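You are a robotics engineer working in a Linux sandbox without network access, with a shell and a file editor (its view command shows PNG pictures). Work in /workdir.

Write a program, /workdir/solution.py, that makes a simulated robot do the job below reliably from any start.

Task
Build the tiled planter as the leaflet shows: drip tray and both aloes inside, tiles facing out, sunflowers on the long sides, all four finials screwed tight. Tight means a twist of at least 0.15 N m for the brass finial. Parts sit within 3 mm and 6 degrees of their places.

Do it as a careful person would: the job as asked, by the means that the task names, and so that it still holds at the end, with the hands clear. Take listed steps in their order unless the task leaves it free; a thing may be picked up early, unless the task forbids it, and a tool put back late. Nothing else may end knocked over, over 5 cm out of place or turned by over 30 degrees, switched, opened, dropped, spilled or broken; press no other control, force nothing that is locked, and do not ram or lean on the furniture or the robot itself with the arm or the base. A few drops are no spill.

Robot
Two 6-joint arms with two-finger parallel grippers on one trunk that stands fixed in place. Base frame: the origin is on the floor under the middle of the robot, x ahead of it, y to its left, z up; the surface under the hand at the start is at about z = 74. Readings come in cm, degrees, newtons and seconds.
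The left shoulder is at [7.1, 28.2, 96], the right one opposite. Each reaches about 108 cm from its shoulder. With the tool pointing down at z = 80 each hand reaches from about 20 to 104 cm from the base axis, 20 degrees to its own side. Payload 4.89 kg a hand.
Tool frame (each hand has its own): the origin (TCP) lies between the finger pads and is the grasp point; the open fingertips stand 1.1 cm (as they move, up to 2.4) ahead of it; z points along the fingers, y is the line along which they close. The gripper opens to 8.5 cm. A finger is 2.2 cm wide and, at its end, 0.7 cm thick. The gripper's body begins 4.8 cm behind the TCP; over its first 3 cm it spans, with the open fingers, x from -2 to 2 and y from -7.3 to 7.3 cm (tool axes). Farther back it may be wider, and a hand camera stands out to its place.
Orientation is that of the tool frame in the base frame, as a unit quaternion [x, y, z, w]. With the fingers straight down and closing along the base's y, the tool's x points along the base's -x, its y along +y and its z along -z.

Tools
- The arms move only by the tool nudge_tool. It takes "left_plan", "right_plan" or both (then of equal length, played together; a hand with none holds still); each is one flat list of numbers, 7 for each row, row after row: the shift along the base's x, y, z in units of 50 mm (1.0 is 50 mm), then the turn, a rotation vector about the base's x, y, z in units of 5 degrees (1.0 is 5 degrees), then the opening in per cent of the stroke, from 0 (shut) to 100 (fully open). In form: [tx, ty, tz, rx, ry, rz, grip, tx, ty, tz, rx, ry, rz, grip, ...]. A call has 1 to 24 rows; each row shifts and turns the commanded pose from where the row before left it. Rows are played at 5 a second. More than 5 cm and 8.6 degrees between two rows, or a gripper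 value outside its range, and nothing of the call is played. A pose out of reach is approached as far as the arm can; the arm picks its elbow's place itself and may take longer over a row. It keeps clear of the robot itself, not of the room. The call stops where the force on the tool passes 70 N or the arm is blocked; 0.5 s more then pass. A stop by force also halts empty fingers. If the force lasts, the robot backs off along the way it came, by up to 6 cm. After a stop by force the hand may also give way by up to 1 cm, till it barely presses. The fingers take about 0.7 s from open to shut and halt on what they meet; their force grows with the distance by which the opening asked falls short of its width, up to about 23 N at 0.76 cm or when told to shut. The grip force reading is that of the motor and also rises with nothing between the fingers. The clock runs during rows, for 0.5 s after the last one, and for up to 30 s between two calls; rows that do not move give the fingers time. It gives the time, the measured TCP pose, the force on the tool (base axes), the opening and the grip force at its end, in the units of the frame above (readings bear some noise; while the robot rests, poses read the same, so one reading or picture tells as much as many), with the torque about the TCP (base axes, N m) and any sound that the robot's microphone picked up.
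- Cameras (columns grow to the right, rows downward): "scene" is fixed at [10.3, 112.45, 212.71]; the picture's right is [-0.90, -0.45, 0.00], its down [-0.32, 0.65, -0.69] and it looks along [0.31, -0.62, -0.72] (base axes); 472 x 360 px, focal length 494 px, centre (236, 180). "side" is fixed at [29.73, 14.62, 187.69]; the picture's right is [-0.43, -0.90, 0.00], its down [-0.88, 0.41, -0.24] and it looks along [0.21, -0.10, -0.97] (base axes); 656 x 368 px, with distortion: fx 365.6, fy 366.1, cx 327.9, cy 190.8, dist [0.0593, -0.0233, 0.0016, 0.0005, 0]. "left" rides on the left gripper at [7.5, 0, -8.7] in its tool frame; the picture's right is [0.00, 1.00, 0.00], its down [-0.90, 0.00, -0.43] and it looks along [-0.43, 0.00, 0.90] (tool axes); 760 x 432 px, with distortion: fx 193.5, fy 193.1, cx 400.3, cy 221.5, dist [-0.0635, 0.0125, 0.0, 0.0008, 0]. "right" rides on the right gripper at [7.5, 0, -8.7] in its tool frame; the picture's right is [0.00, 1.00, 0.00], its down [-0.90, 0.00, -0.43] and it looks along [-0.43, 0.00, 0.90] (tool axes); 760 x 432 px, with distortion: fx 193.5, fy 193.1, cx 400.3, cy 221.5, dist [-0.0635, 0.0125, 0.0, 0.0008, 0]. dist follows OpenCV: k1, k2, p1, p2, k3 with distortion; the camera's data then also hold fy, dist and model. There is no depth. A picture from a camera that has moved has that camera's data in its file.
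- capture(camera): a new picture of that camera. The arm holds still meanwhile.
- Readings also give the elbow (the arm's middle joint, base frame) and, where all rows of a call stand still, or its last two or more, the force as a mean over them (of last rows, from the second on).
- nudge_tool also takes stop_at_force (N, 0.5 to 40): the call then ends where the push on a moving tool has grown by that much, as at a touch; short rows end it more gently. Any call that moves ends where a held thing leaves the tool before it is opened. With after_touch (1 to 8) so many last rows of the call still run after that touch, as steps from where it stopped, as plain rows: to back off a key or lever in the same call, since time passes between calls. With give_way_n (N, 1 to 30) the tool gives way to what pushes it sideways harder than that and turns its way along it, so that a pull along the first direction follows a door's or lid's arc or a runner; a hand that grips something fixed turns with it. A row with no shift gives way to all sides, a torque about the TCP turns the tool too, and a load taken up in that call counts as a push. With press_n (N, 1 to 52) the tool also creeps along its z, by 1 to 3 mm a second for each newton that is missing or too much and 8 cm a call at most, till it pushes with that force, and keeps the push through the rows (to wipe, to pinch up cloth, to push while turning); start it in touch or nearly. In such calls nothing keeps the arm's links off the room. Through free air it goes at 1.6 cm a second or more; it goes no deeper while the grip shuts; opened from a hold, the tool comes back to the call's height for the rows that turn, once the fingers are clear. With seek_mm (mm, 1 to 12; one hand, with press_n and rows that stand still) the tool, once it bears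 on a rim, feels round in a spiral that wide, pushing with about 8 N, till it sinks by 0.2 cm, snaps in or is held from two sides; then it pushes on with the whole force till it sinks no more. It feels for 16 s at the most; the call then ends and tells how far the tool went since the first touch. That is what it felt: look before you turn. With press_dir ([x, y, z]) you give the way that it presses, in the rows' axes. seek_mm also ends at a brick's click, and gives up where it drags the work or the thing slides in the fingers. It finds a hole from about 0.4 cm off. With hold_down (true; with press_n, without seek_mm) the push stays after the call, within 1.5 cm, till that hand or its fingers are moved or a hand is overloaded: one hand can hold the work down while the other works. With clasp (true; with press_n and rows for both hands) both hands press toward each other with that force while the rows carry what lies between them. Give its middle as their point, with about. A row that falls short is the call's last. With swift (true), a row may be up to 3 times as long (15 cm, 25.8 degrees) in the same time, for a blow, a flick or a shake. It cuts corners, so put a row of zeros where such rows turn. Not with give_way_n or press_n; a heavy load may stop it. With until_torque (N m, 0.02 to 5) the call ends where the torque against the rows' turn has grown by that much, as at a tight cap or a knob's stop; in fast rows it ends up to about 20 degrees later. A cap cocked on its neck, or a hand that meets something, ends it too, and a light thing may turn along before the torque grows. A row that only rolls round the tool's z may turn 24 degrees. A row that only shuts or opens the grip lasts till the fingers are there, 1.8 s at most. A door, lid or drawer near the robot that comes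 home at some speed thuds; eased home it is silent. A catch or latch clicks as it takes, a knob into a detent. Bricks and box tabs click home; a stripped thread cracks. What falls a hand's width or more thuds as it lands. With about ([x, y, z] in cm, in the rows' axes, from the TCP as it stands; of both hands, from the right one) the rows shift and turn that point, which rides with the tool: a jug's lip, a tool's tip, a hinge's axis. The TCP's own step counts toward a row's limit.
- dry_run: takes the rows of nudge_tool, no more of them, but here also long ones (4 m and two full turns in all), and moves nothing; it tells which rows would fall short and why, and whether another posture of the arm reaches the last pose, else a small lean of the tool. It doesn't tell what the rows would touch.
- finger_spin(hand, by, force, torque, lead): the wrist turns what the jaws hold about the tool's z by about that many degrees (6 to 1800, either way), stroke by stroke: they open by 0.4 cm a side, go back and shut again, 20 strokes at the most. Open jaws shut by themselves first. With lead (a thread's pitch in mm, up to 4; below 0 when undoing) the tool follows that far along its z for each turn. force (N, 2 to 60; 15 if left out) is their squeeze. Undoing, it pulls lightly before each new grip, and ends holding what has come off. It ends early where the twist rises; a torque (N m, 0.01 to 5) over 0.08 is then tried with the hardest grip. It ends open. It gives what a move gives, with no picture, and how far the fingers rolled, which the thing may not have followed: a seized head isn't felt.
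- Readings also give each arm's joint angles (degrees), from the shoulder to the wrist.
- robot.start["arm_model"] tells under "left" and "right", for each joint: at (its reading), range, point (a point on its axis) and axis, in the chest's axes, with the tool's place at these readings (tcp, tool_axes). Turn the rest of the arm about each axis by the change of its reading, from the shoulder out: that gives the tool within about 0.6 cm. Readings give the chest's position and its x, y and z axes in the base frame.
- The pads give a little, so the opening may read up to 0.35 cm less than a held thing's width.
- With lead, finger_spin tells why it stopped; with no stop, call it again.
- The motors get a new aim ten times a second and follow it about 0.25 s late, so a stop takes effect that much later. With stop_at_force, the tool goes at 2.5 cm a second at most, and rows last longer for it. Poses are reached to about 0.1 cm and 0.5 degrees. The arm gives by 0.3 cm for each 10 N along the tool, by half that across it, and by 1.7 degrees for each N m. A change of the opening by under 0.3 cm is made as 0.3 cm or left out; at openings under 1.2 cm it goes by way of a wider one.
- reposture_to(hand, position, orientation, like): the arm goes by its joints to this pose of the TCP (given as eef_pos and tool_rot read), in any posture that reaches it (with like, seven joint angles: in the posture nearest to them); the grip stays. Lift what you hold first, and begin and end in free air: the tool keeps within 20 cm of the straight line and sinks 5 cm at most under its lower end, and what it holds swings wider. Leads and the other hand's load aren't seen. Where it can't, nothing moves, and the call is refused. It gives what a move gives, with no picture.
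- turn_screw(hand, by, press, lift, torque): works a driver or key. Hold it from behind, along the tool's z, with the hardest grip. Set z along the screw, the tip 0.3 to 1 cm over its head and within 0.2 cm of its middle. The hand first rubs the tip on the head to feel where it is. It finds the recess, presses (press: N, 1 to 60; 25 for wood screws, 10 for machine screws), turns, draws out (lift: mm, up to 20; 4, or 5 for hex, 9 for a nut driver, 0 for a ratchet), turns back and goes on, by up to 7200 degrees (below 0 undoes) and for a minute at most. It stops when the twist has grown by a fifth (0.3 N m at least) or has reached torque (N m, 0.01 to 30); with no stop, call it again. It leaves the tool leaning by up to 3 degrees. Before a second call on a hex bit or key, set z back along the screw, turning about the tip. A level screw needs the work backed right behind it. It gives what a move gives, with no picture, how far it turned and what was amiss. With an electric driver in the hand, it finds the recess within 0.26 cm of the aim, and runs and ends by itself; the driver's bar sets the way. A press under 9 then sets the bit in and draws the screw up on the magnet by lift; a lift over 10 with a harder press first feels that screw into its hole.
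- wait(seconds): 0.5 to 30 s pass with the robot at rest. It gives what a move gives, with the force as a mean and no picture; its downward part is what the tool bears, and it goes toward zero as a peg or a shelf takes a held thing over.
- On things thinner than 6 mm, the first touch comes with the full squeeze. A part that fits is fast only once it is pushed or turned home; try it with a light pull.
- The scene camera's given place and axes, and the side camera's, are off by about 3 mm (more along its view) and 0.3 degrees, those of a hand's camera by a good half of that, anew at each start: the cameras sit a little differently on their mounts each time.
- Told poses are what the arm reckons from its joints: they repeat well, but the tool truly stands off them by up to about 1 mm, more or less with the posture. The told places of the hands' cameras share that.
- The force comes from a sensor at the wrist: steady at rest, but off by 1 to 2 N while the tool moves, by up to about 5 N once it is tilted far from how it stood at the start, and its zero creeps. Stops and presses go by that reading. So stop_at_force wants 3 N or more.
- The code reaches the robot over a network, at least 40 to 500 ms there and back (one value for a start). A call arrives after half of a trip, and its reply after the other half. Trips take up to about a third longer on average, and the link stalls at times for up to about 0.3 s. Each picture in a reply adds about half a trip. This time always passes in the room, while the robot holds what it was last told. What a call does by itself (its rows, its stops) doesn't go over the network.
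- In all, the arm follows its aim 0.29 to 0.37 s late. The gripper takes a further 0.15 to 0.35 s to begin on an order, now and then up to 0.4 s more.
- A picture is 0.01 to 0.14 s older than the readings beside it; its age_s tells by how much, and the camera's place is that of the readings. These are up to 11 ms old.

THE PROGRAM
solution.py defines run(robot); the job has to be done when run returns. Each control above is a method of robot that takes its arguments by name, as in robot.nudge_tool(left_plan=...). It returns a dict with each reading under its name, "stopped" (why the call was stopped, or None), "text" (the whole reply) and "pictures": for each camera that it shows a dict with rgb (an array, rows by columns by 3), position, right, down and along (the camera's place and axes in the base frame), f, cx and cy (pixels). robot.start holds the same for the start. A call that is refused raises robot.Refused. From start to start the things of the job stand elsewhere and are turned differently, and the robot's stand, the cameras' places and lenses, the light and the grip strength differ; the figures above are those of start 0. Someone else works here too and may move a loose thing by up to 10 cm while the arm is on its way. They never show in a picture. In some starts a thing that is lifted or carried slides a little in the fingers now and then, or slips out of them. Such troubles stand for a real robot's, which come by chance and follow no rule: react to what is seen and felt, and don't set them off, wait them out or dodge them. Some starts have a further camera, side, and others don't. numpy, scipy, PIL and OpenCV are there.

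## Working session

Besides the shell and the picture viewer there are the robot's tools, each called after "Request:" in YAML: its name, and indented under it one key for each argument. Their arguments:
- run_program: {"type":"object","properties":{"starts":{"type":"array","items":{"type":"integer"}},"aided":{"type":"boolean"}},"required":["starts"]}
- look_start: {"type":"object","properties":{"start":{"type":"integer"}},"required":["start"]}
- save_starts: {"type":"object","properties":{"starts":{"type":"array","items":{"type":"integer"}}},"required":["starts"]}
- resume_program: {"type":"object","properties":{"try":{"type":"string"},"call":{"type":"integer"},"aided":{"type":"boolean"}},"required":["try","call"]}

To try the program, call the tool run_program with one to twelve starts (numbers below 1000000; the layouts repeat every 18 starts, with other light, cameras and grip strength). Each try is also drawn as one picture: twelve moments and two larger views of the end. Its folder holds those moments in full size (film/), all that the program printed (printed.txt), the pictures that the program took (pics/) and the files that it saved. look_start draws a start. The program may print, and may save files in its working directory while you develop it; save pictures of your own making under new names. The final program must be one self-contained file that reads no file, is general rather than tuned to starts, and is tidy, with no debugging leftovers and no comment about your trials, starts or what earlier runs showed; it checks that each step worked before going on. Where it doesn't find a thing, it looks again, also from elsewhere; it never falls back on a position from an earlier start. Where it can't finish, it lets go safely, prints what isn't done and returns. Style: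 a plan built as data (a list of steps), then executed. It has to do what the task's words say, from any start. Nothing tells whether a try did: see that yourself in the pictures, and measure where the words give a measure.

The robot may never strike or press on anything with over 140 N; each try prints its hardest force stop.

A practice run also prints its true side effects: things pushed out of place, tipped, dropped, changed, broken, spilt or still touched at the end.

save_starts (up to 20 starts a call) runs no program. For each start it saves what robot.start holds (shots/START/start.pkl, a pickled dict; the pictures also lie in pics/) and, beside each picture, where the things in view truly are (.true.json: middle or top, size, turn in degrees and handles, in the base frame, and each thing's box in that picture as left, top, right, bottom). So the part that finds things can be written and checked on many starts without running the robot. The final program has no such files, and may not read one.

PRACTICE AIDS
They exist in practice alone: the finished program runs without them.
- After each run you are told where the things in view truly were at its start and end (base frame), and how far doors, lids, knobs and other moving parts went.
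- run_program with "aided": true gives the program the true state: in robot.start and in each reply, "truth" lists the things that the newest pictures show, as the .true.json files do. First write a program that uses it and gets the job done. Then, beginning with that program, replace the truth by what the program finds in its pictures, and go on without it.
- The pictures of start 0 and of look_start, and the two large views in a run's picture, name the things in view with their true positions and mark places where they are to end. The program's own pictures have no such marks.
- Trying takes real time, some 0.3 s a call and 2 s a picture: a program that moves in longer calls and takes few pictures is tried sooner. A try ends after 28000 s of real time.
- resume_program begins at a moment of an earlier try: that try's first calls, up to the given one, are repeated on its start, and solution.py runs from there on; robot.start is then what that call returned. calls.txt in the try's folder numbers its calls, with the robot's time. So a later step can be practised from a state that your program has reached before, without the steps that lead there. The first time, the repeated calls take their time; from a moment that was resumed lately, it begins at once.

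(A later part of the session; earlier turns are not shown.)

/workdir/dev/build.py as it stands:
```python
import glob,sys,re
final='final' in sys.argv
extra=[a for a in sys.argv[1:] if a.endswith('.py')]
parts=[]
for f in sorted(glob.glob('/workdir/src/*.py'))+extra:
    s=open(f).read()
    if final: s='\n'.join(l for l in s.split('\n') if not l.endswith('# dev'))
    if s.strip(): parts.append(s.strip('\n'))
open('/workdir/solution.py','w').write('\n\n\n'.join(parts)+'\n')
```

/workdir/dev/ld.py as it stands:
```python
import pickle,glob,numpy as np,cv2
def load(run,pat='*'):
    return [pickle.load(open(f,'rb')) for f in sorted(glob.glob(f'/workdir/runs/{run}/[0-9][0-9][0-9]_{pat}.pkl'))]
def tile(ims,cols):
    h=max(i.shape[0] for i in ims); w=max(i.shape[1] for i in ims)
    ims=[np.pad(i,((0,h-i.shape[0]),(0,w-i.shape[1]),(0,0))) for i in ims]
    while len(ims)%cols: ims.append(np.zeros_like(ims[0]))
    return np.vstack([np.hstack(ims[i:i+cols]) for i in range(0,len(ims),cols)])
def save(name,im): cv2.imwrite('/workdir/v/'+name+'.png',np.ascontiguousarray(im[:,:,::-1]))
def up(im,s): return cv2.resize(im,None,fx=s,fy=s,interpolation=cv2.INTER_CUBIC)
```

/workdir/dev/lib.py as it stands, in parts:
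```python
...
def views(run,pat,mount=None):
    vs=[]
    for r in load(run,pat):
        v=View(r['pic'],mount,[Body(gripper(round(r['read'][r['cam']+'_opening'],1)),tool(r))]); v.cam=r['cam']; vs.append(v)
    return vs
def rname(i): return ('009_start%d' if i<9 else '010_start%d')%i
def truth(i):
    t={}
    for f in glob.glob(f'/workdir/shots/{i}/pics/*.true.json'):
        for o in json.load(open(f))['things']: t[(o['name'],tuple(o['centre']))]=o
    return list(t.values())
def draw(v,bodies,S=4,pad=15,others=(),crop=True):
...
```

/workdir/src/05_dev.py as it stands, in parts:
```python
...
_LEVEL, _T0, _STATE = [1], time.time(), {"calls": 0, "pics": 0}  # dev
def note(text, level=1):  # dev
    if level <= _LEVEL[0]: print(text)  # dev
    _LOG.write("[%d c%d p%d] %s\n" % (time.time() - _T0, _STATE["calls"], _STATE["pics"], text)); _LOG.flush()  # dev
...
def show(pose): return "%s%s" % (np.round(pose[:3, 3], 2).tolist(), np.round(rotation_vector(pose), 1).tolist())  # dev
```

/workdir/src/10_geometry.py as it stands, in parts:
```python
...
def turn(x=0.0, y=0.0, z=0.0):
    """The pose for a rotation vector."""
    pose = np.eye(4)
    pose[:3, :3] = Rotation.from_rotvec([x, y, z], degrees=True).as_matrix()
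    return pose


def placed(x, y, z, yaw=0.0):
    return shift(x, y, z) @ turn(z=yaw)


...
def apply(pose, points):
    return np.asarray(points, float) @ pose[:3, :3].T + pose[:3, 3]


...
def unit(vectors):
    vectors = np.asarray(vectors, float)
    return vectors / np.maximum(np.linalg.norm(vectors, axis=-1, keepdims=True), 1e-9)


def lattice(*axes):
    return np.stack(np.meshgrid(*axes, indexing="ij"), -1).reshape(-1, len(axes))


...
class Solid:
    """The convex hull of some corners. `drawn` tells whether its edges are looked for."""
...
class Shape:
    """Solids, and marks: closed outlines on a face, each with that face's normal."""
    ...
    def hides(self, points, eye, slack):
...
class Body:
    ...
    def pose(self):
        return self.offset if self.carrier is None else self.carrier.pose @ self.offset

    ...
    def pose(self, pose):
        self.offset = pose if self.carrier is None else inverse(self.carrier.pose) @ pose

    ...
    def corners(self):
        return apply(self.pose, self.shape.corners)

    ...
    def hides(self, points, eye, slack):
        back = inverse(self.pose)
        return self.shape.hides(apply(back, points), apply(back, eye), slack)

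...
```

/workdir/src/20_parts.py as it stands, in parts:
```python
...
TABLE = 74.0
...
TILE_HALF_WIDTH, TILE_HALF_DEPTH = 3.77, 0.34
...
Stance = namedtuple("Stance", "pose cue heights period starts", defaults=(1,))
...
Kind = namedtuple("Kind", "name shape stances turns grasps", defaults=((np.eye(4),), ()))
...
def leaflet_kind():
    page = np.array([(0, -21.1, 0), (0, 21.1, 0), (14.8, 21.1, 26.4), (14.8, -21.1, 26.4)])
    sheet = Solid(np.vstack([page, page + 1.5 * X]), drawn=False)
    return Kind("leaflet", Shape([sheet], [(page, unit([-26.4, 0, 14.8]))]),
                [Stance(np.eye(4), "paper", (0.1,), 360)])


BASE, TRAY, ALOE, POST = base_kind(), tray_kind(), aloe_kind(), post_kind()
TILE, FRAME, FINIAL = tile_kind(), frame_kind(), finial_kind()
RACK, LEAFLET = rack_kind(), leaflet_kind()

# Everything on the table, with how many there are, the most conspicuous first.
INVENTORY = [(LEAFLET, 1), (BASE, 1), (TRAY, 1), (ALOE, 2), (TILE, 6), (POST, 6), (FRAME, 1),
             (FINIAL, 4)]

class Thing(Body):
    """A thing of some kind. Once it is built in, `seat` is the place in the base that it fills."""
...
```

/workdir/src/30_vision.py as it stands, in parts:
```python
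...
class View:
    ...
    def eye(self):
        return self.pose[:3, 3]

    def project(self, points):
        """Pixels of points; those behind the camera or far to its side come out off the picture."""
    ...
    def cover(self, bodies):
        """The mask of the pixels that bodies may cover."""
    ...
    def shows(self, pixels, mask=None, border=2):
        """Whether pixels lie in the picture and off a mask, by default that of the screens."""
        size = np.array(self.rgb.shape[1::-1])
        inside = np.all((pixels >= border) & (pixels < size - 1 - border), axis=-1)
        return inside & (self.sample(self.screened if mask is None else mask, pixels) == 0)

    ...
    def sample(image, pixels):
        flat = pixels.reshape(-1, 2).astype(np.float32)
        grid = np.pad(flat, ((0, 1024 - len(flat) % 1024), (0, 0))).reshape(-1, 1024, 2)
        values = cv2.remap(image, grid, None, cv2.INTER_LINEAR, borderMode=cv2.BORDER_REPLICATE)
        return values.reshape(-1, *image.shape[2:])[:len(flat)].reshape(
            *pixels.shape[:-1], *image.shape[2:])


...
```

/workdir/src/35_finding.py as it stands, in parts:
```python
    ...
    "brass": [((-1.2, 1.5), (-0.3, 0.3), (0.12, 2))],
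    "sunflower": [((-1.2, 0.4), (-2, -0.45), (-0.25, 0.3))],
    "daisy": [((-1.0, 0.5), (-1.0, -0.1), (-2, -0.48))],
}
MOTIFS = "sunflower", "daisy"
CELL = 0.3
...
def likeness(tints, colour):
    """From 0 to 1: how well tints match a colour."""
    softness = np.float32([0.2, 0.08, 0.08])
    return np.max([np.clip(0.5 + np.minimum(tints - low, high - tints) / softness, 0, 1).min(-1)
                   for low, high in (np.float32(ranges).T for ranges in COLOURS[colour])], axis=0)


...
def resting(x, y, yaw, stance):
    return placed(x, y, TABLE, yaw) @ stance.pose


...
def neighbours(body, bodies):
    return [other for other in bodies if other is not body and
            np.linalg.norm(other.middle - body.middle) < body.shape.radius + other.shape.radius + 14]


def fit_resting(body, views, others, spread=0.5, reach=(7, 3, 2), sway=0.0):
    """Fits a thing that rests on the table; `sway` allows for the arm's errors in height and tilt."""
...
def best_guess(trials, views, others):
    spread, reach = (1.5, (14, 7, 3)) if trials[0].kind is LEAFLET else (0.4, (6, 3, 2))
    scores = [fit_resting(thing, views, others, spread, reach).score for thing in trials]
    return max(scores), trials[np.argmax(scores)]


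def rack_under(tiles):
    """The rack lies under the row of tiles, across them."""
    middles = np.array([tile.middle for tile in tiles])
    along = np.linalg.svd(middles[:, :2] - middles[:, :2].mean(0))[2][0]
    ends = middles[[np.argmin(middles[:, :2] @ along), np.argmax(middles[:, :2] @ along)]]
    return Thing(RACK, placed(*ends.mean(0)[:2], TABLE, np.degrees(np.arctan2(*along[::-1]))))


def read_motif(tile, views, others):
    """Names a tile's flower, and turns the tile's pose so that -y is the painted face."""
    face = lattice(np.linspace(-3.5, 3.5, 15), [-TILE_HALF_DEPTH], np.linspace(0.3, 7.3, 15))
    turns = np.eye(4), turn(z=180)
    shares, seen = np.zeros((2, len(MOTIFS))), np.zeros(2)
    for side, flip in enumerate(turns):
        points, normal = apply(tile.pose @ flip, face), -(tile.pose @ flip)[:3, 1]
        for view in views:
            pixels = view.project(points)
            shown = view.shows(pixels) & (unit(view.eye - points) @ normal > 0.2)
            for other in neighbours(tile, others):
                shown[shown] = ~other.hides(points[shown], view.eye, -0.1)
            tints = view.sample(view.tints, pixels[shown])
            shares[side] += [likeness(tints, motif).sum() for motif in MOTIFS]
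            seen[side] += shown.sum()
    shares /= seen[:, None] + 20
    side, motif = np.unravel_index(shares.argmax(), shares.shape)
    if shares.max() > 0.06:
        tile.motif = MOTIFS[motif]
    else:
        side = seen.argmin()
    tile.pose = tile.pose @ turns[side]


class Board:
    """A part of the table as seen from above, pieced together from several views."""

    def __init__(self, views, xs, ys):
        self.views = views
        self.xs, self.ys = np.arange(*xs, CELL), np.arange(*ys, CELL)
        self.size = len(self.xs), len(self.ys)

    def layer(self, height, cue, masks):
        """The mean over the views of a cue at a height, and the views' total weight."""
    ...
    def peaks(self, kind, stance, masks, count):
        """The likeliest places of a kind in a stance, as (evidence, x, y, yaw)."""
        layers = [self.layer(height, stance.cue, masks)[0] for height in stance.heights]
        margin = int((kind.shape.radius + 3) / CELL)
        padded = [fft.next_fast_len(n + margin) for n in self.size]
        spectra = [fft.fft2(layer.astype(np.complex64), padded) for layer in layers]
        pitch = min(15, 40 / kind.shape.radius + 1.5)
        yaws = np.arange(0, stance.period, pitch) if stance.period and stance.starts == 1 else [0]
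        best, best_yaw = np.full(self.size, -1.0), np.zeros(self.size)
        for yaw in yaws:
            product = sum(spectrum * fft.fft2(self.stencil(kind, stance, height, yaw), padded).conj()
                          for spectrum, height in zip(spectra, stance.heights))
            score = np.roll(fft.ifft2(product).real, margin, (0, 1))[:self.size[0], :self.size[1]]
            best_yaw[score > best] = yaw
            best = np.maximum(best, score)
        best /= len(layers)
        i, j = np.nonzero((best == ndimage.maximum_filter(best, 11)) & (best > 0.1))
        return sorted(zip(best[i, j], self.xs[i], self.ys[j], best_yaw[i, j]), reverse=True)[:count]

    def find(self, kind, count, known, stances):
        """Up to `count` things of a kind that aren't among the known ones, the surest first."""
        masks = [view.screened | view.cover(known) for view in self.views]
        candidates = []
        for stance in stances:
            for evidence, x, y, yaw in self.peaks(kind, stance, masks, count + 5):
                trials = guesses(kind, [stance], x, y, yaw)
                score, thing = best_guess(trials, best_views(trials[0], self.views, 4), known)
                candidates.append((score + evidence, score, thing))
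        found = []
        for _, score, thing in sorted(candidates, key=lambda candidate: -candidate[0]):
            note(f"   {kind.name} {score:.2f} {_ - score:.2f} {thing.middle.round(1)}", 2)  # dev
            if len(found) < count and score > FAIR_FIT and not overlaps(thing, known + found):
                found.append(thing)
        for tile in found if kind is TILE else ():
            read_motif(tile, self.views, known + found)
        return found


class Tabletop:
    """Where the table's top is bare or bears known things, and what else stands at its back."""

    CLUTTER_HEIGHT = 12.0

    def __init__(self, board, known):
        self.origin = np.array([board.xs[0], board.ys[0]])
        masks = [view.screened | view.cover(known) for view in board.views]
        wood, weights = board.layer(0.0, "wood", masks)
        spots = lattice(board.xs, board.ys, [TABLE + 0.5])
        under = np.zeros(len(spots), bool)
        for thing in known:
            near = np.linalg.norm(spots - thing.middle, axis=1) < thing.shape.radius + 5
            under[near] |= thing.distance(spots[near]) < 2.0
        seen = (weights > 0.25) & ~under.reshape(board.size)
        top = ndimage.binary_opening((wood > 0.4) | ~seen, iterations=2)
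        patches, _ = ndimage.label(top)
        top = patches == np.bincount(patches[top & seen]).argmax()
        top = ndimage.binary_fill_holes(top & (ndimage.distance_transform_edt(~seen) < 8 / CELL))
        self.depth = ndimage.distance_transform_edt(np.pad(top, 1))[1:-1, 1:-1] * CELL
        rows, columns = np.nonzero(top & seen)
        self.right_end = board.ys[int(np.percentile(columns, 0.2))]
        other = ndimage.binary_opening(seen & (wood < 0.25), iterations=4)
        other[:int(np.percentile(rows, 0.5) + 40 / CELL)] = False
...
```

```bash
cd /workdir && export OMP_NUM_THREADS=1 OPENBLAS_NUM_THREADS=1 && sed -i "s/('009_start%d' if i<9 else '010_start%d')/('011_start%d' if i<9 else '012_start%d')/" dev/lib.py && cat > dev/m1.py <<'E'
from lib import *
ims=[]
for i in (0,3,8,14):
    vs=views(rname(i),'sv'); T=[o for o in truth(i) if 'tile' in o['name']]
    T.sort(key=lambda o:o['centre'][0])
    tiles=[Thing(TILE,placed(*o['centre'][:2],74.8,o['yaw'])) for o in T]
    for th,o in list(zip(tiles,T))[::1]:
        row=[]
        face=lattice(np.linspace(-3.77,3.77,60),[-.34],np.linspace(7.6,0,60)); P=apply(th.pose,face); n=-th.pose[:3,1]
        best=sorted(vs,key=lambda v:-(unit(v.eye-th.middle)@n)*v.shows(v.project(P)).mean())[:1]
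        for v in best:
            px=v.project(P); im=v.sample(v.rgb,px).reshape(60,60,3).transpose(1,0,2).copy()
            sh=v.shows(px)
            for ot in tiles:
                if ot is not th: sh&=~ot.hides(P,v.eye,-.1)
            t=v.sample(v.tints,px)
            L=np.stack([likeness(t,'sunflower'),sh*.4,likeness(t,'daisy')],1).reshape(60,60,3).transpose(1,0,2)
            ims+= [up(im,2),up((L*255).astype(np.uint8),2)]
save('a',tile(ims,12))
E
cd dev && python3 m1.py
```

```text
(no output)
```

View /workdir/v/a.png

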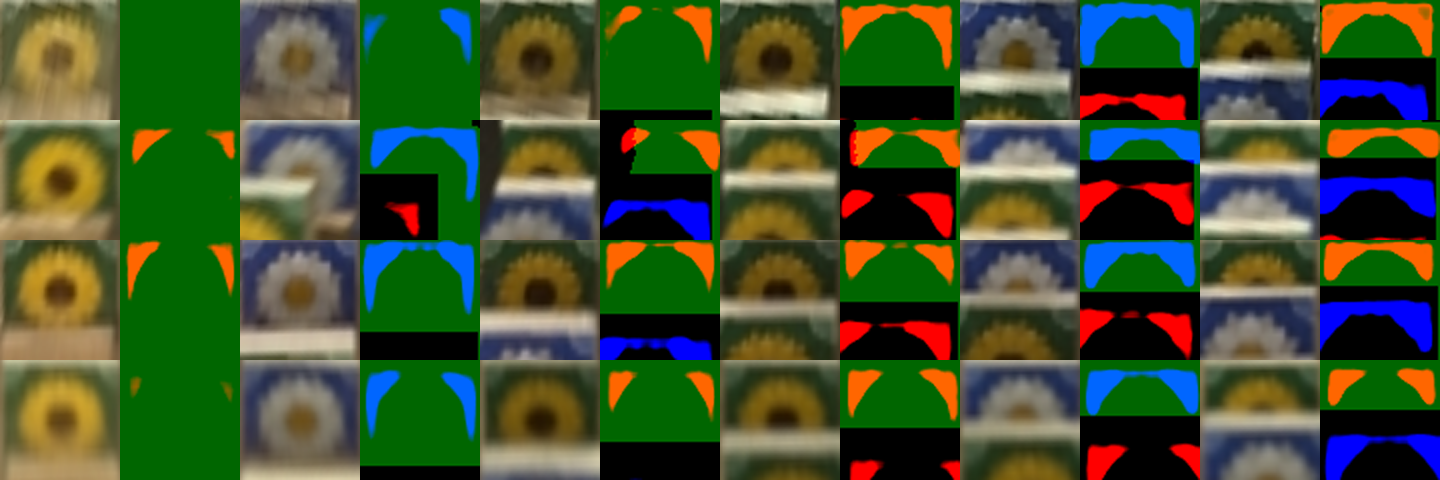

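```bash
cd /workdir/dev && export OMP_NUM_THREADS=1 OPENBLAS_NUM_THREADS=1 && cat > m2.py <<'E'
from lib import *
import collections
S=collections.defaultdict(list)
for i in range(18):
    vs=views(rname(i),'sv'); T=[o for o in truth(i) if 'tile' in o['name']]
    tiles=[Thing(TILE,placed(*o['centre'][:2],74.8,o['yaw'])) for o in T]
    for th,o in zip(tiles,T):
        face = lattice(np.linspace(-3.2, 3.2, 15), [-TILE_HALF_DEPTH], np.linspace(2, 7.0, 12))
        for side,flip in enumerate((np.eye(4),turn(z=180))):
            P=apply(th.pose@flip,face); n=-(th.pose@flip)[:3,1]; ts=[];ws=[]
            for v in vs:
                px=v.project(P); f=unit(v.eye-P)@n; sh=v.shows(px)&(f>.2)
                for ot in tiles:
                    if ot is not th: sh&=~ot.hides(P,v.eye,-.1)
                ts.append(v.sample(v.tints,px)[sh]); ws.append((f/np.linalg.norm(v.eye-P,axis=1)**2)[sh]*193**2*.2)
            t=np.vstack(ts); w=np.concatenate(ws)
            if w.sum()>0: S['back' if side else o['name']].append([*np.average(t,0,w),w.sum(),np.average(likeness(t,'sunflower'),0,w),np.average(likeness(t,'daisy'),0,w)])
        read_motif(th,vs,tiles); 
        if th.motif!=o['name'].split()[0]: print(i,th.motif,o['name'],end='; ')
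for k,x in S.items():
    x=np.array(x); print('\n',k,len(x)); print(np.percentile(x,[0,10,50,90,100],axis=0).round(2))
E
python3 m2.py
```

```text
0 None sunflower tile; 0 None sunflower tile; 0 None daisy tile; 1 None sunflower tile; 1 None sunflower tile; 2 None sunflower tile; 3 None sunflower tile; 3 None sunflower tile; 4 None sunflower tile; 4 None sunflower tile; 4 None sunflower tile; 5 None sunflower tile; 5 None sunflower tile; 5 None sunflower tile; 5 None daisy tile; 6 None sunflower tile; 6 None sunflower tile; 6 None sunflower tile; 6 None sunflower tile; 6 None daisy tile; 8 None sunflower tile; 8 None sunflower tile; 9 None sunflower tile; 10 None sunflower tile; 11 None sunflower tile; 11 None sunflower tile; 11 None sunflower tile; 11 None sunflower tile; 11 None daisy tile; 12 None sunflower tile; 13 None sunflower tile; 13 None sunflower tile; 13 None sunflower tile; 13 None daisy tile; 14 None sunflower tile; 14 None sunflower tile; 14 None sunflower tile; 15 None sunflower tile; 15 None sunflower tile; 15 None sunflower tile; 15 None sunflower tile; 15 None daisy tile; 16 None sunflower tile; 16 None sunflower tile; 16 None sunflower tile; 16 None daisy tile; 17 None sunflower tile; 17 None sunflower tile; 17 None sunflower tile; 
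 sunflower tile 70
[[-5.00000e-01 -3.10000e-01 -5.00000e-02  1.41800e+01  0.00000e+00
   0.00000e+00]
 [-4.40000e-01 -2.10000e-01  1.40000e-01  6.74260e+02  1.00000e-02
   0.00000e+00]
 [-3.50000e-01 -1.30000e-01  1.80000e-01  1.14842e+03  1.10000e-01
   0.00000e+00]
 [-1.10000e-01 -9.00000e-02  2.40000e-01  1.46832e+03  2.30000e-01
   0.00000e+00]
 [ 2.30000e-01 -6.00000e-02  3.10000e-01  1.64787e+03  3.80000e-01
   0.00000e+00]]

 back 88
[[-5.30000e-01 -1.60000e-01 -1.30000e-01  2.26800e+01  0.00000e+00
   0.00000e+00]
 [-5.00000e-01 -1.30000e-01 -1.20000e-01  3.51110e+02  0.00000e+00
   0.00000e+00]
 [-3.90000e-01 -1.10000e-01 -2.00000e-02  5.39390e+02  0.00000e+00
   0.00000e+00]
 [-2.60000e-01 -8.00000e-02  3.00000e-02  7.91140e+02  0.00000e+00
   0.00000e+00]
 [-3.00000e-02 -5.00000e-02  5.00000e-02  1.17545e+03  0.00000e+00
   0.00000e+00]]

 daisy tile 36
[[-1.80000e-01 -3.40000e-01 -4.10000e-01  2.58700e+02  0.00000e+00
   0.00000e+00]
 [-1.40000e-01 -2.80000e-01 -3.70000e-01  8.11860e+02  0.00000e+00
   6.00000e-02]
 [-7.00000e-02 -2.20000e-01 -3.00000e-01  1.13231e+03  0.00000e+00
   2.10000e-01]
 [-0.00000e+00 -1.50000e-01 -2.50000e-01  1.41206e+03  0.00000e+00
   3.60000e-01]
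 [ 1.50000e-01 -1.30000e-01 -2.20000e-01  1.54916e+03  0.00000e+00
   4.50000e-01]]
```

```bash
cd /workdir && export OMP_NUM_THREADS=1 OPENBLAS_NUM_THREADS=1 && python3 - <<'E'
p='src/35_finding.py'; s=open(p).read()
s=s.replace('''    "sunflower": [((-1.2, 0.4), (-2, -0.45), (-0.25, 0.3))],
    "daisy": [((-1.0, 0.5), (-1.0, -0.1), (-2, -0.48))],''','''    "sunflower": [((-1.5, 0.5), (-2, -0.36), (-0.17, 2)), ((-1.5, 1), (-2, 0.2), (0.17, 2))],
    "daisy": [((-1.5, 0.5), (-1.0, -0.05), (-2, -0.36))],''')
a=s.index('def read_motif'); b=s.index('class Board')
s=s[:a]+'''def paint_shares(pose, views, others):
    """The share of each motif's colours on the face of a tile that looks along the pose's -y."""
    face = lattice(np.linspace(-3.2, 3.2, 15), [-TILE_HALF_DEPTH], np.linspace(0.6, 7.0, 15))
    points = apply(pose, face)
    shares, total = np.zeros(len(MOTIFS)), 0.0
    for view in views:
        pixels, sight = view.project(points), view.eye - points
        facing = unit(sight) @ -pose[:3, 1]
        shown = view.shows(pixels) & (facing > 0.25)
        for other in others:
            shown[shown] = ~other.hides(points[shown], view.eye, -0.1)
        weights = (facing * 400 / np.sum(sight ** 2, 1))[shown]
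        tints = view.sample(view.tints, pixels[shown])
        shares += [weights @ likeness(tints, motif) for motif in MOTIFS]
        total += weights.sum()
    return shares / (total + 3)


def read_motif(tile, views, others):
    """Names a tile's flower if it shows, and turns the tile's pose so that -y is the painted face."""
    poses = tile.pose, tile.pose @ turn(z=180)
    shares = np.array([paint_shares(pose, views, neighbours(tile, others)) for pose in poses])
    side, motif = np.unravel_index(shares.argmax(), shares.shape)
    note(f"   motif {shares.round(2).tolist()}", 2)  # dev
    if shares.max() > 0.15 + np.sort(shares, axis=None)[-2]:
        tile.motif, tile.pose = MOTIFS[motif], poses[side]


'''+s[b:]
open(p,'w').write(s)
E
cd dev; sed -i 's/ims=\[\]$/ims=[]/; s/save(.a.,tile(ims,3))/save("a"+sys.argv[1],tile(ims,3))/' f1.py; (python3 f1.py 0 1 2 3 4 5 6 7 8 > o1.txt & python3 f1.py 9 10 11 12 13 14 15 16 17 > o2.txt; wait); cat o1.txt o2.txt
```

```text
0 17s end -62.4 leaflet 0/1 ; tile 6/6 BAD0.2/-180/None; frame 1/1 78,-43,107; finial 4/4 52,9,-119 80,9,41 52,2,152 49,-3,83
1 17s end -62.4 leaflet 1/1 109,3,3; frame 1/1 88,-45,95; finial 4/4 67,-34,-7 93,-19,39 63,-2,128 57,-5,46
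2 15s end -58.2 leaflet 0/1 ; frame 1/1 95,-34,159; finial 4/4 69,3,135 86,-16,24 73,33,173 66,-22,121
3 13s end -57.6 leaflet 1/1 110,9,-5; post 6/6 BAD0.3/-12/None; frame 1/1 98,-30,79; finial 4/4 64,34,2 74,31,-44 66,-9,121 60,20,-131
4 13s end -62.7 leaflet 1/1 108,3,7; post 6/6 BAD0.8/-29/None; frame 1/1 91,-43,40; finial 4/4 57,-47,-130 79,-17,170 82,-22,139 62,1,81
5 13s end -72.9 leaflet 1/1 96,-23,7; tile 6/6 BAD0.2/-180/None; frame 1/1 76,-41,88; finial 4/4 59,-18,-175 57,-12,154 48,14,-23 46,-12,108
6 13s end -57.9 leaflet 1/1 99,1,2; tile 6/6 BAD0.1/180/None; frame 1/1 81,-25,88; finial 4/4 56,-10,-18 79,-5,-63 48,4,-21 50,-4,11
7 14s end -62.4 leaflet 0/1 ; frame 1/1 83,-38,75; finial 4/4 52,-32,141 68,1,-70 64,11,175 86,-8,-117
8 13s end -67.5 leaflet 1/1 81,-14,-178; tile 2/6 ; post 6/6 BAD0.6/19/None; frame 1/1 76,-45,80; finial 4/4 53,-28,-113 48,-30,10 56,9,-69 55,0,91
9 17s end -62.7 leaflet 0/1 ; frame 1/1 80,-40,157; finial 4/4 55,-8,-11 52,-14,-6 47,-26,-134 46,31,149
10 16s end -57.6 leaflet 1/1 108,-7,-2; frame 1/1 90,-37,87; finial 4/4 88,-19,116 83,-13,-97 89,-13,-122 68,-10,42
11 15s end -62.1 leaflet 0/1 ; aloe 1/2 ; post 6/6 BAD0.1/9/None; frame 1/1 85,-42,52; finial 4/4 64,-15,-44 53,-7,-67 57,-31,20 54,2,70
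12 14s end -57.6 leaflet 1/1 107,10,5; aloe 1/2 ; frame 1/1 89,-25,81; finial 4/4 57,15,134 63,16,107 66,34,65 61,0,50
13 13s end -67.2 leaflet 1/1 97,-7,-6; frame 1/1 82,-46,174; finial 4/4 51,-36,-91 62,5,75 60,-4,30 58,-9,59
14 13s end -72.6 leaflet 1/1 103,-8,5; aloe 1/2 ; post 6/6 BAD0.1/35/None; frame 1/1 86,-51,20; finial 4/4 51,-40,-108 58,22,-177 65,-7,-77 53,5,-129
15 14s end -62.4 leaflet 1/1 89,4,-2; tile 6/6 BAD0.1/179/None BAD0.1/180/None; post 6/6 BAD0.4/20/None; frame 1/1 74,-36,74; finial 4/4 69,39,-122 72,-19,146 53,10,67 45,5,-156
16 13s end -57.6 leaflet 1/1 92,9,4; tile 6/6 BAD0.2/-179/None; frame 1/1 75,-26,161; finial 4/4 48,5,-34 50,11,-42 46,-22,104 45,20,56
17 14s end -57.6 leaflet 1/1 103,6,1; frame 1/1 81,-39,90; finial 4/4 75,9,172 68,8,-103 57,-3,155 55,22,-23
```

View /workdir/v/a0.png

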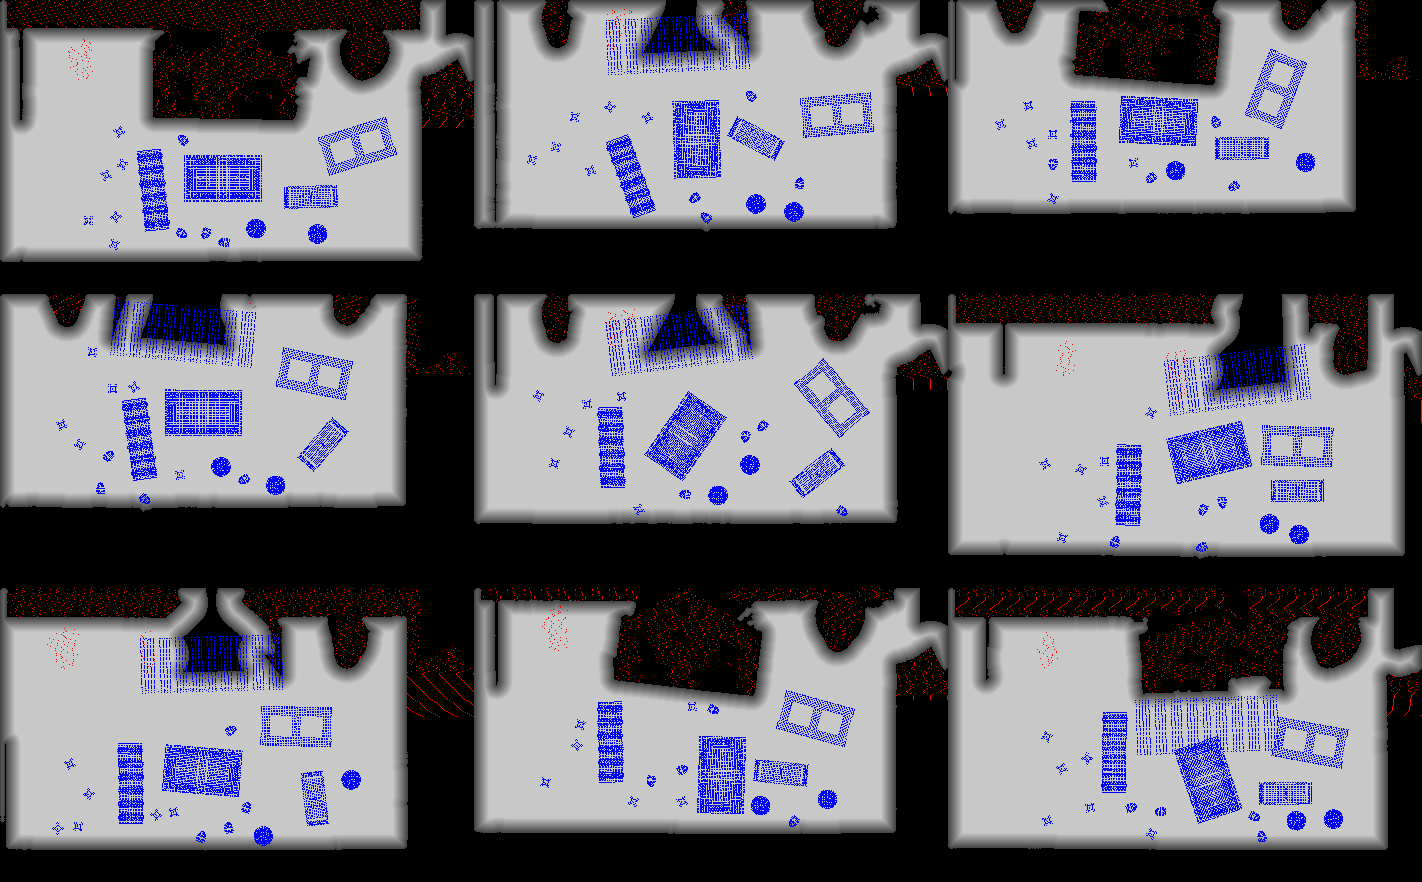

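```bash
cd /workdir/dev && export OMP_NUM_THREADS=1 OPENBLAS_NUM_THREADS=1 && cat > f2.py <<'E'
from lib import *
_LEVEL[0]=2
i=int(sys.argv[1]); stop=sys.argv[2]
vs=views(rname(i),'sv'); B=Board(vs,(34,122),(-78,64)); known=[]
for kind,n in INVENTORY:
    _LEVEL[0]=2 if kind.name==stop else 0
    f=B.find(kind,n,known,kind.stances[:1])
    if kind.name==stop:
        masks=[v.screened|v.cover(known) for v in vs]; st=kind.stances[0]
        L=[np.abs(B.layer(h,st.cue,masks)[0]) for h in st.heights]
        save('a',tile([(np.clip(l,0,1)*255).astype(np.uint8)[::-1,::-1,None].repeat(3,2) for l in L]+[draw(vs[j],f+known,1,crop=False)[::2,::2] for j in(2,3,9)],3)); break
    known+=f
    if kind is TILE: known.append(rack_under(f))
E
python3 f2.py 11 aloe; python3 f2.py 0 leaflet
```

```text
Traceback (most recent call last):
  File "/workdir/dev/f2.py", line 2, in <module>
    _LEVEL[0]=2
    ^^^^^^
NameError: name '_LEVEL' is not defined
Traceback (most recent call last):
  File "/workdir/dev/f2.py", line 2, in <module>
    _LEVEL[0]=2
    ^^^^^^
NameError: name '_LEVEL' is not defined
```

View /workdir/v/a.png

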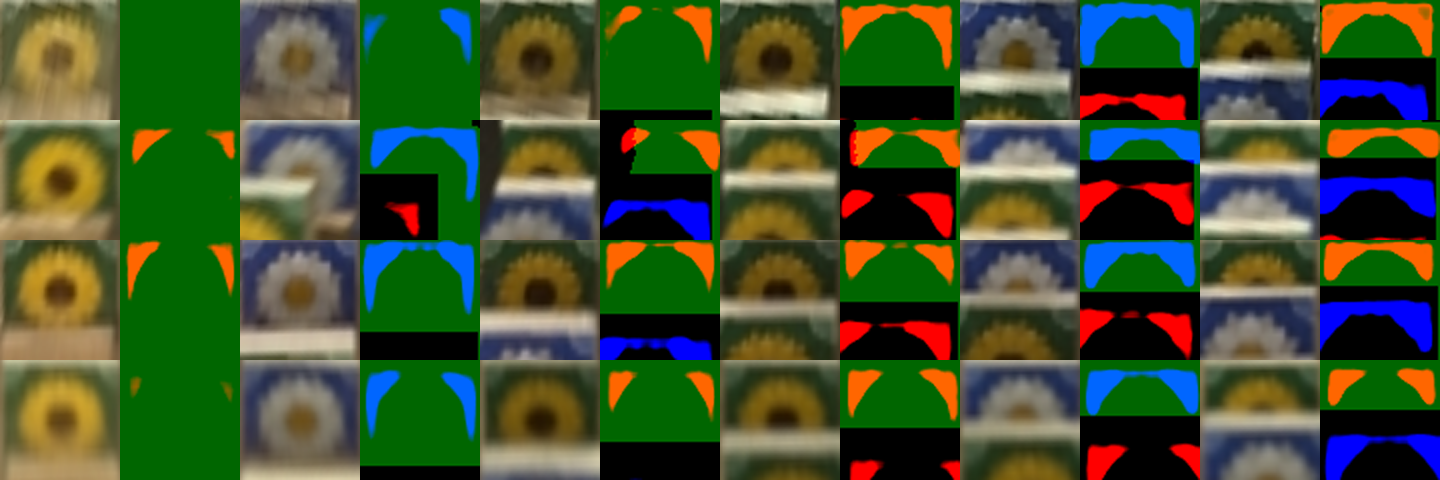

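```bash
cd /workdir && export OMP_NUM_THREADS=1 OPENBLAS_NUM_THREADS=1 && python3 - <<'E'
p='src/35_finding.py'; s=open(p).read()
s=s.replace('''    spread, reach = (1.5, (14, 7, 3)) if trials[0].kind is LEAFLET else (0.4, (6, 3, 2))
    scores = [fit_resting(thing, views, others, spread, reach).score for thing in trials]''','''    scores = [fit_resting(thing, views, others, 0.4, (6, 3, 2)).score for thing in trials]''')
s=s.replace('''        return found


class Tabletop''','''        return found

    def find_leaflet(self):
        """The leaflet leans back from the near edge of the largest patch of paper on the table."""
        paper = self.layer(0.0, "paper", [view.screened for view in self.views])[0]
        wood = self.layer(0.0, "wood", [view.screened for view in self.views])[0]
        paper = ndimage.binary_opening(ndimage.binary_closing(paper > 0.35, iterations=4), iterations=6)
        paper &= np.cumsum(wood > 0.5, axis=0) > 5 / CELL
        patches, count = ndimage.label(paper)
        if not count:
            return []
        patch = patches == 1 + np.bincount(patches[paper] - 1).argmax()
        columns = np.flatnonzero(patch.any(0))
        xs, ys = self.xs[patch.argmax(0)[columns]], self.ys[columns]
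        lines = [(np.sum(abs(xs - x - slope * (ys - y)) < 0.6), slope, x - slope * y)
                 for x, y in zip(xs, ys) for slope in np.linspace(-0.5, 0.5, 51)]
        _, slope, offset = max(lines)
        y = np.mean(np.percentile(ys[abs(xs - offset - slope * ys) < 0.9], [2, 98]))
        leaflet = Thing(LEAFLET, placed(offset + slope * y, y, TABLE, -np.degrees(np.arctan(slope))))
        note(f"leaflet {show(leaflet.pose)} {max(lines)[0]*CELL:.0f}", 2)  # dev
        fit_resting(leaflet, self.views, [], 0.8, (8, 4, 3))
        note(f"leaflet {show(leaflet.pose)}", 2)  # dev
        return [leaflet]


class Tabletop''')
open(p,'w').write(s)
p='src/20_parts.py'; s=open(p).read()
s=s.replace('''    return Kind("leaflet", Shape([sheet], [(page, unit([-26.4, 0, 14.8]))]),
                [Stance(np.eye(4), "paper", (0.1,), 360)])''','''    return Kind("leaflet", Shape([sheet], [(page, unit([-26.4, 0, 14.8]))]), [])''')
s=s.replace('''# Everything on the table, with how many there are, the most conspicuous first.
INVENTORY = [(LEAFLET, 1), (BASE, 1), (TRAY, 1), (ALOE, 2), (TILE, 6), (POST, 6), (FRAME, 1),
             (FINIAL, 4)]''','''# The parts and their numbers, the most conspicuous first.
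INVENTORY = [(BASE, 1), (TRAY, 1), (ALOE, 2), (TILE, 6), (POST, 6), (FRAME, 1), (FINIAL, 4)]''')
open(p,'w').write(s)
E
cd dev; sed -i 's/known=\[\]/known=B.find_leaflet()/' f1.py f2.py; sed -i 's/^from lib import \*/from lib import *\nfrom lib import _LEVEL/' f2.py
cat > f3.py <<'E'
from lib import *
from lib import _LEVEL
_LEVEL[0]=2
for i in range(18):
    vs=views(rname(i),'sv'); B=Board(vs,(34,122),(-78,64)); B.find_leaflet()
E
python3 f3.py | paste - - ; python3 f2.py 11 aloe; python3 f2.py 12 aloe
```

```text
leaflet [87.1, -3.45, 74.0][0.0, 0.0, 0.0] 30	leaflet [86.53, -3.14, 74.0][0.0, 0.0, -0.8]
leaflet [101.24, 2.4, 74.0][0.0, 0.0, 3.4] 23	leaflet [100.57, 2.49, 74.0][0.0, 0.0, 3.0]
leaflet [98.74, 5.4, 74.0][0.0, 0.0, -4.6] 26	leaflet [97.96, 5.04, 74.0][0.0, 0.0, -4.3]
leaflet [102.71, 10.35, 74.0][0.0, 0.0, -5.7] 26	leaflet [102.04, 9.81, 74.0][0.0, 0.0, -5.1]
leaflet [100.7, 1.8, 74.0][0.0, 0.0, 6.8] 22	leaflet [100.08, 1.51, 74.0][0.0, 0.0, 7.2]
leaflet [88.7, -23.25, 74.0][0.0, 0.0, 5.7] 25	leaflet [87.96, -23.51, 74.0][0.0, 0.0, 5.7]
leaflet [91.28, -0.0, 74.0][0.0, 0.0, 1.1] 30	leaflet [90.69, 0.38, 74.0][0.0, 0.0, 1.3]
leaflet [92.64, 0.9, 74.0][0.0, 0.0, -6.8] 27	leaflet [92.03, 0.94, 74.0][0.0, 0.0, -6.7]
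leaflet [89.69, -15.6, 74.0][0.0, 0.0, 2.3] 23	leaflet [89.14, -15.42, 74.0][0.0, 0.0, 2.4]
leaflet [86.29, -4.8, 74.0][0.0, 0.0, -3.4] 29	leaflet [85.76, -4.2, 74.0][0.0, 0.0, -4.0]
leaflet [100.11, -6.6, 74.0][0.0, 0.0, -2.3] 29	leaflet [99.44, -6.5, 74.0][0.0, 0.0, -1.8]
leaflet [93.56, 5.55, 74.0][0.0, 0.0, -1.1] 25	leaflet [92.76, 5.55, 74.0][0.0, 0.0, -1.4]
leaflet [98.42, 17.55, 74.0][0.0, 0.0, 3.4] 22	leaflet [98.0, 16.32, 74.0][0.0, 0.0, 4.5]
leaflet [89.48, -7.35, 74.0][0.0, 0.0, -5.7] 28	leaflet [88.93, -6.47, 74.0][0.0, 0.0, -6.6]
leaflet [96.02, -8.55, 74.0][0.0, 0.0, 5.7] 24	leaflet [95.28, -8.28, 74.0][0.0, 0.0, 5.4]
leaflet [110.8, 48.3, 74.0][0.0, 0.0, 0.0] 27	leaflet [109.59, 47.57, 74.0][0.0, 0.0, 0.7]
leaflet [84.26, 9.45, 74.0][0.0, 0.0, 3.4] 30	leaflet [83.66, 8.55, 74.0][0.0, 0.0, 4.1]
leaflet [95.8, 6.0, 74.0][0.0, 0.0, 0.0] 26	leaflet [95.26, 5.39, 74.0][0.0, 0.0, 1.1]
leaflet [93.56, 5.55, 74.0][0.0, 0.0, -1.1] 25
leaflet [92.76, 5.55, 74.0][0.0, 0.0, -1.4]
   aloe 0.47 0.49 [ 64.3 -46.4  80.4]
   aloe 0.29 0.54 [107.5  41.   80.4]
   aloe 0.28 0.52 [104.5  39.9  80.4]
   aloe 0.27 0.52 [104.4 -45.2  80.4]
   aloe 0.23 0.50 [108.1  36.3  80.4]
   aloe 0.23 0.51 [109.5 -48.7  80.4]
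   aloe 0.22 0.45 [111.7 -42.3  80.4]
leaflet [98.42, 17.55, 74.0][0.0, 0.0, 3.4] 22
leaflet [98.0, 16.32, 74.0][0.0, 0.0, 4.5]
   aloe 0.57 0.45 [ 59.7 -19.2  80.4]
   aloe 0.35 0.49 [111.5  42.2  80.4]
   aloe 0.32 0.51 [106.9  44.1  80.4]
   aloe 0.34 0.48 [113.1  46.2  80.4]
   aloe 0.28 0.51 [114.2 -43.   80.4]
   aloe 0.23 0.51 [108.8 -41.5  80.4]
   aloe 0.21 0.43 [115.9 -36.5  80.4]
```

View /workdir/v/a.png

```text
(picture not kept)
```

```bash
cd /workdir && export OMP_NUM_THREADS=1 OPENBLAS_NUM_THREADS=1 && python3 - <<'E'
p='src/35_finding.py'; s=open(p).read()
a=s.index('    def find_leaflet'); b=s.index('class Tabletop')
s=s[:a]+'''    def find_leaflet(self):
        stance = LEAFLET.stances[0]
        places = self.peaks(LEAFLET, stance, [view.screened for view in self.views], 1)
        leaflets = [Thing(LEAFLET, resting(x, y, yaw, stance)) for _, x, y, yaw in places]
        for leaflet in leaflets:
            note(f"leaflet {show(leaflet.pose)} {places[0][0]:.2f}", 2)  # dev
            fit = fit_resting(leaflet, self.views, [], 0.8, (8, 4, 3))
            note(f"leaflet {show(leaflet.pose)} {fit.score:.2f}", 2)  # dev
        return leaflets


'''+s[b:]
s=s.replace('''        i, j = np.nonzero((best == ndimage.maximum_filter(best, 11)) & (best > 0.1))''','''        apart = max(11, 2 * int(np.ptp(kind.shape.corners[:, :2], axis=0).min() / CELL * 0.8) + 1)
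        i, j = np.nonzero((best == ndimage.maximum_filter(best, min(apart, 31))) & (best > 0.1))''')
s=s.replace("self.peaks(kind, stance, masks, count + 5)","self.peaks(kind, stance, masks, count + 7)")
open(p,'w').write(s)
p='src/20_parts.py'; s=open(p).read()
s=s.replace('''    sheet = Solid(np.vstack([page, page + 1.5 * X]), drawn=False)
    return Kind("leaflet", Shape([sheet], [(page, unit([-26.4, 0, 14.8]))]), [])''','''    wedge = Solid(np.vstack([page, page * (1, 1, 0)]), drawn=False)
    return Kind("leaflet", Shape([wedge], [(page, unit([-26.4, 0, 14.8]))]),
                [Stance(turn(z=-45), "paper", (0.1,), 90)])''')
open(p,'w').write(s)
E
cd dev; python3 f3.py | paste - - ; python3 f2.py 11 aloe; python3 f2.py 14 aloe
```

```text
leaflet [34.0, -58.5, 74.0][0.0, 0.0, 0.6] 0.43	leaflet [34.36, -58.24, 74.0][0.0, 0.0, 0.9] 0.14
leaflet [34.0, -58.5, 74.0][0.0, 0.0, 0.6] 0.51	leaflet [33.88, -57.56, 74.0][0.0, 0.0, 0.3] 0.17
leaflet [43.3, 42.9, 74.0][0.0, 0.0, 0.6] 0.53	leaflet [42.89, 43.02, 74.0][0.0, 0.0, 0.2] 0.30
leaflet [34.0, -57.0, 74.0][0.0, 0.0, 0.6] 0.52	leaflet [34.24, -56.94, 74.0][0.0, 0.0, 0.1] 0.12
leaflet [34.0, -58.8, 74.0][0.0, 0.0, 0.6] 0.56	leaflet [33.85, -57.76, 74.0][0.0, 0.0, 0.5] 0.16
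leaflet [88.3, -24.0, 74.0][0.0, 0.0, 6.7] 0.36	leaflet [87.96, -23.51, 74.0][0.0, 0.0, 5.7] 0.65
leaflet [34.0, -57.3, 74.0][0.0, 0.0, 0.6] 0.43	leaflet [34.11, -57.15, 74.0][0.0, 0.0, 0.6] 0.12
leaflet [34.0, -57.0, 74.0][0.0, 0.0, 0.6] 0.59	leaflet [34.36, -57.45, 74.0][0.0, 0.0, 1.0] 0.12
leaflet [88.9, -15.3, 74.0][0.0, 0.0, 0.6] 0.35	leaflet [89.14, -15.42, 74.0][0.0, 0.0, 2.4] 0.56
leaflet [107.2, -2.4, 74.0][0.0, 0.0, 0.6] 0.48	leaflet [108.23, -2.3, 74.0][0.0, 0.0, 0.7] 0.13
leaflet [34.0, -57.3, 74.0][0.0, 0.0, 0.6] 0.52	leaflet [33.93, -57.01, 74.0][0.0, 0.0, 0.1] 0.18
leaflet [34.0, -57.0, 74.0][0.0, 0.0, 0.6] 0.57	leaflet [34.48, -57.73, 74.0][0.0, 0.0, 1.5] 0.10
leaflet [34.0, -57.0, 74.0][0.0, 0.0, 0.6] 0.58	leaflet [33.57, -56.92, 74.0][0.0, 0.0, 0.0] 0.18
leaflet [89.2, -5.4, 74.0][0.0, 0.0, -5.5] 0.40	leaflet [88.93, -6.47, 74.0][0.0, 0.0, -6.6] 0.65
leaflet [34.0, 42.9, 74.0][0.0, 0.0, 0.6] 0.38	leaflet [33.75, 42.99, 74.0][0.0, 0.0, 0.3] 0.07
leaflet [100.9, 4.2, 74.0][0.0, 0.0, -2.4] 0.37	leaflet [100.51, 4.46, 74.0][0.0, 0.0, -2.5] 0.26
leaflet [107.2, 15.6, 74.0][0.0, 0.0, 0.6] 0.42	leaflet [106.51, 14.72, 74.0][0.0, 0.0, 2.2] 0.15
leaflet [34.0, -57.3, 74.0][0.0, 0.0, 0.6] 0.54	leaflet [34.38, -57.12, 74.0][0.0, 0.0, 0.6] 0.10
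leaflet [34.0, -57.0, 74.0][0.0, 0.0, 0.6] 0.57
leaflet [34.48, -57.73, 74.0][0.0, 0.0, 1.5] 0.10
   aloe 0.57 0.44 [ 55.1 -23.8  80.4]
   aloe 0.47 0.49 [ 64.3 -46.4  80.4]
   aloe 0.27 0.52 [104.4 -45.2  80.4]
   aloe 0.23 0.52 [103.   39.5  80.4]
   aloe 0.23 0.51 [109.5 -48.7  80.4]
   aloe 0.22 0.45 [111.7 -42.3  80.4]
leaflet [34.0, 42.9, 74.0][0.0, 0.0, 0.6] 0.38
leaflet [33.75, 42.99, 74.0][0.0, 0.0, 0.3] 0.07
   aloe 0.71 0.52 [ 56.2 -33.   80.4]
   aloe 0.69 0.49 [ 59.2 -17.4  80.4]
   aloe 0.25 0.55 [103.3 -53.2  80.4]
   aloe 0.25 0.54 [103.8  28.6  80.4]
   aloe 0.23 0.50 [110.5 -53.4  80.4]
   aloe 0.31 0.12 [100.6 -73.6  80.4]
```

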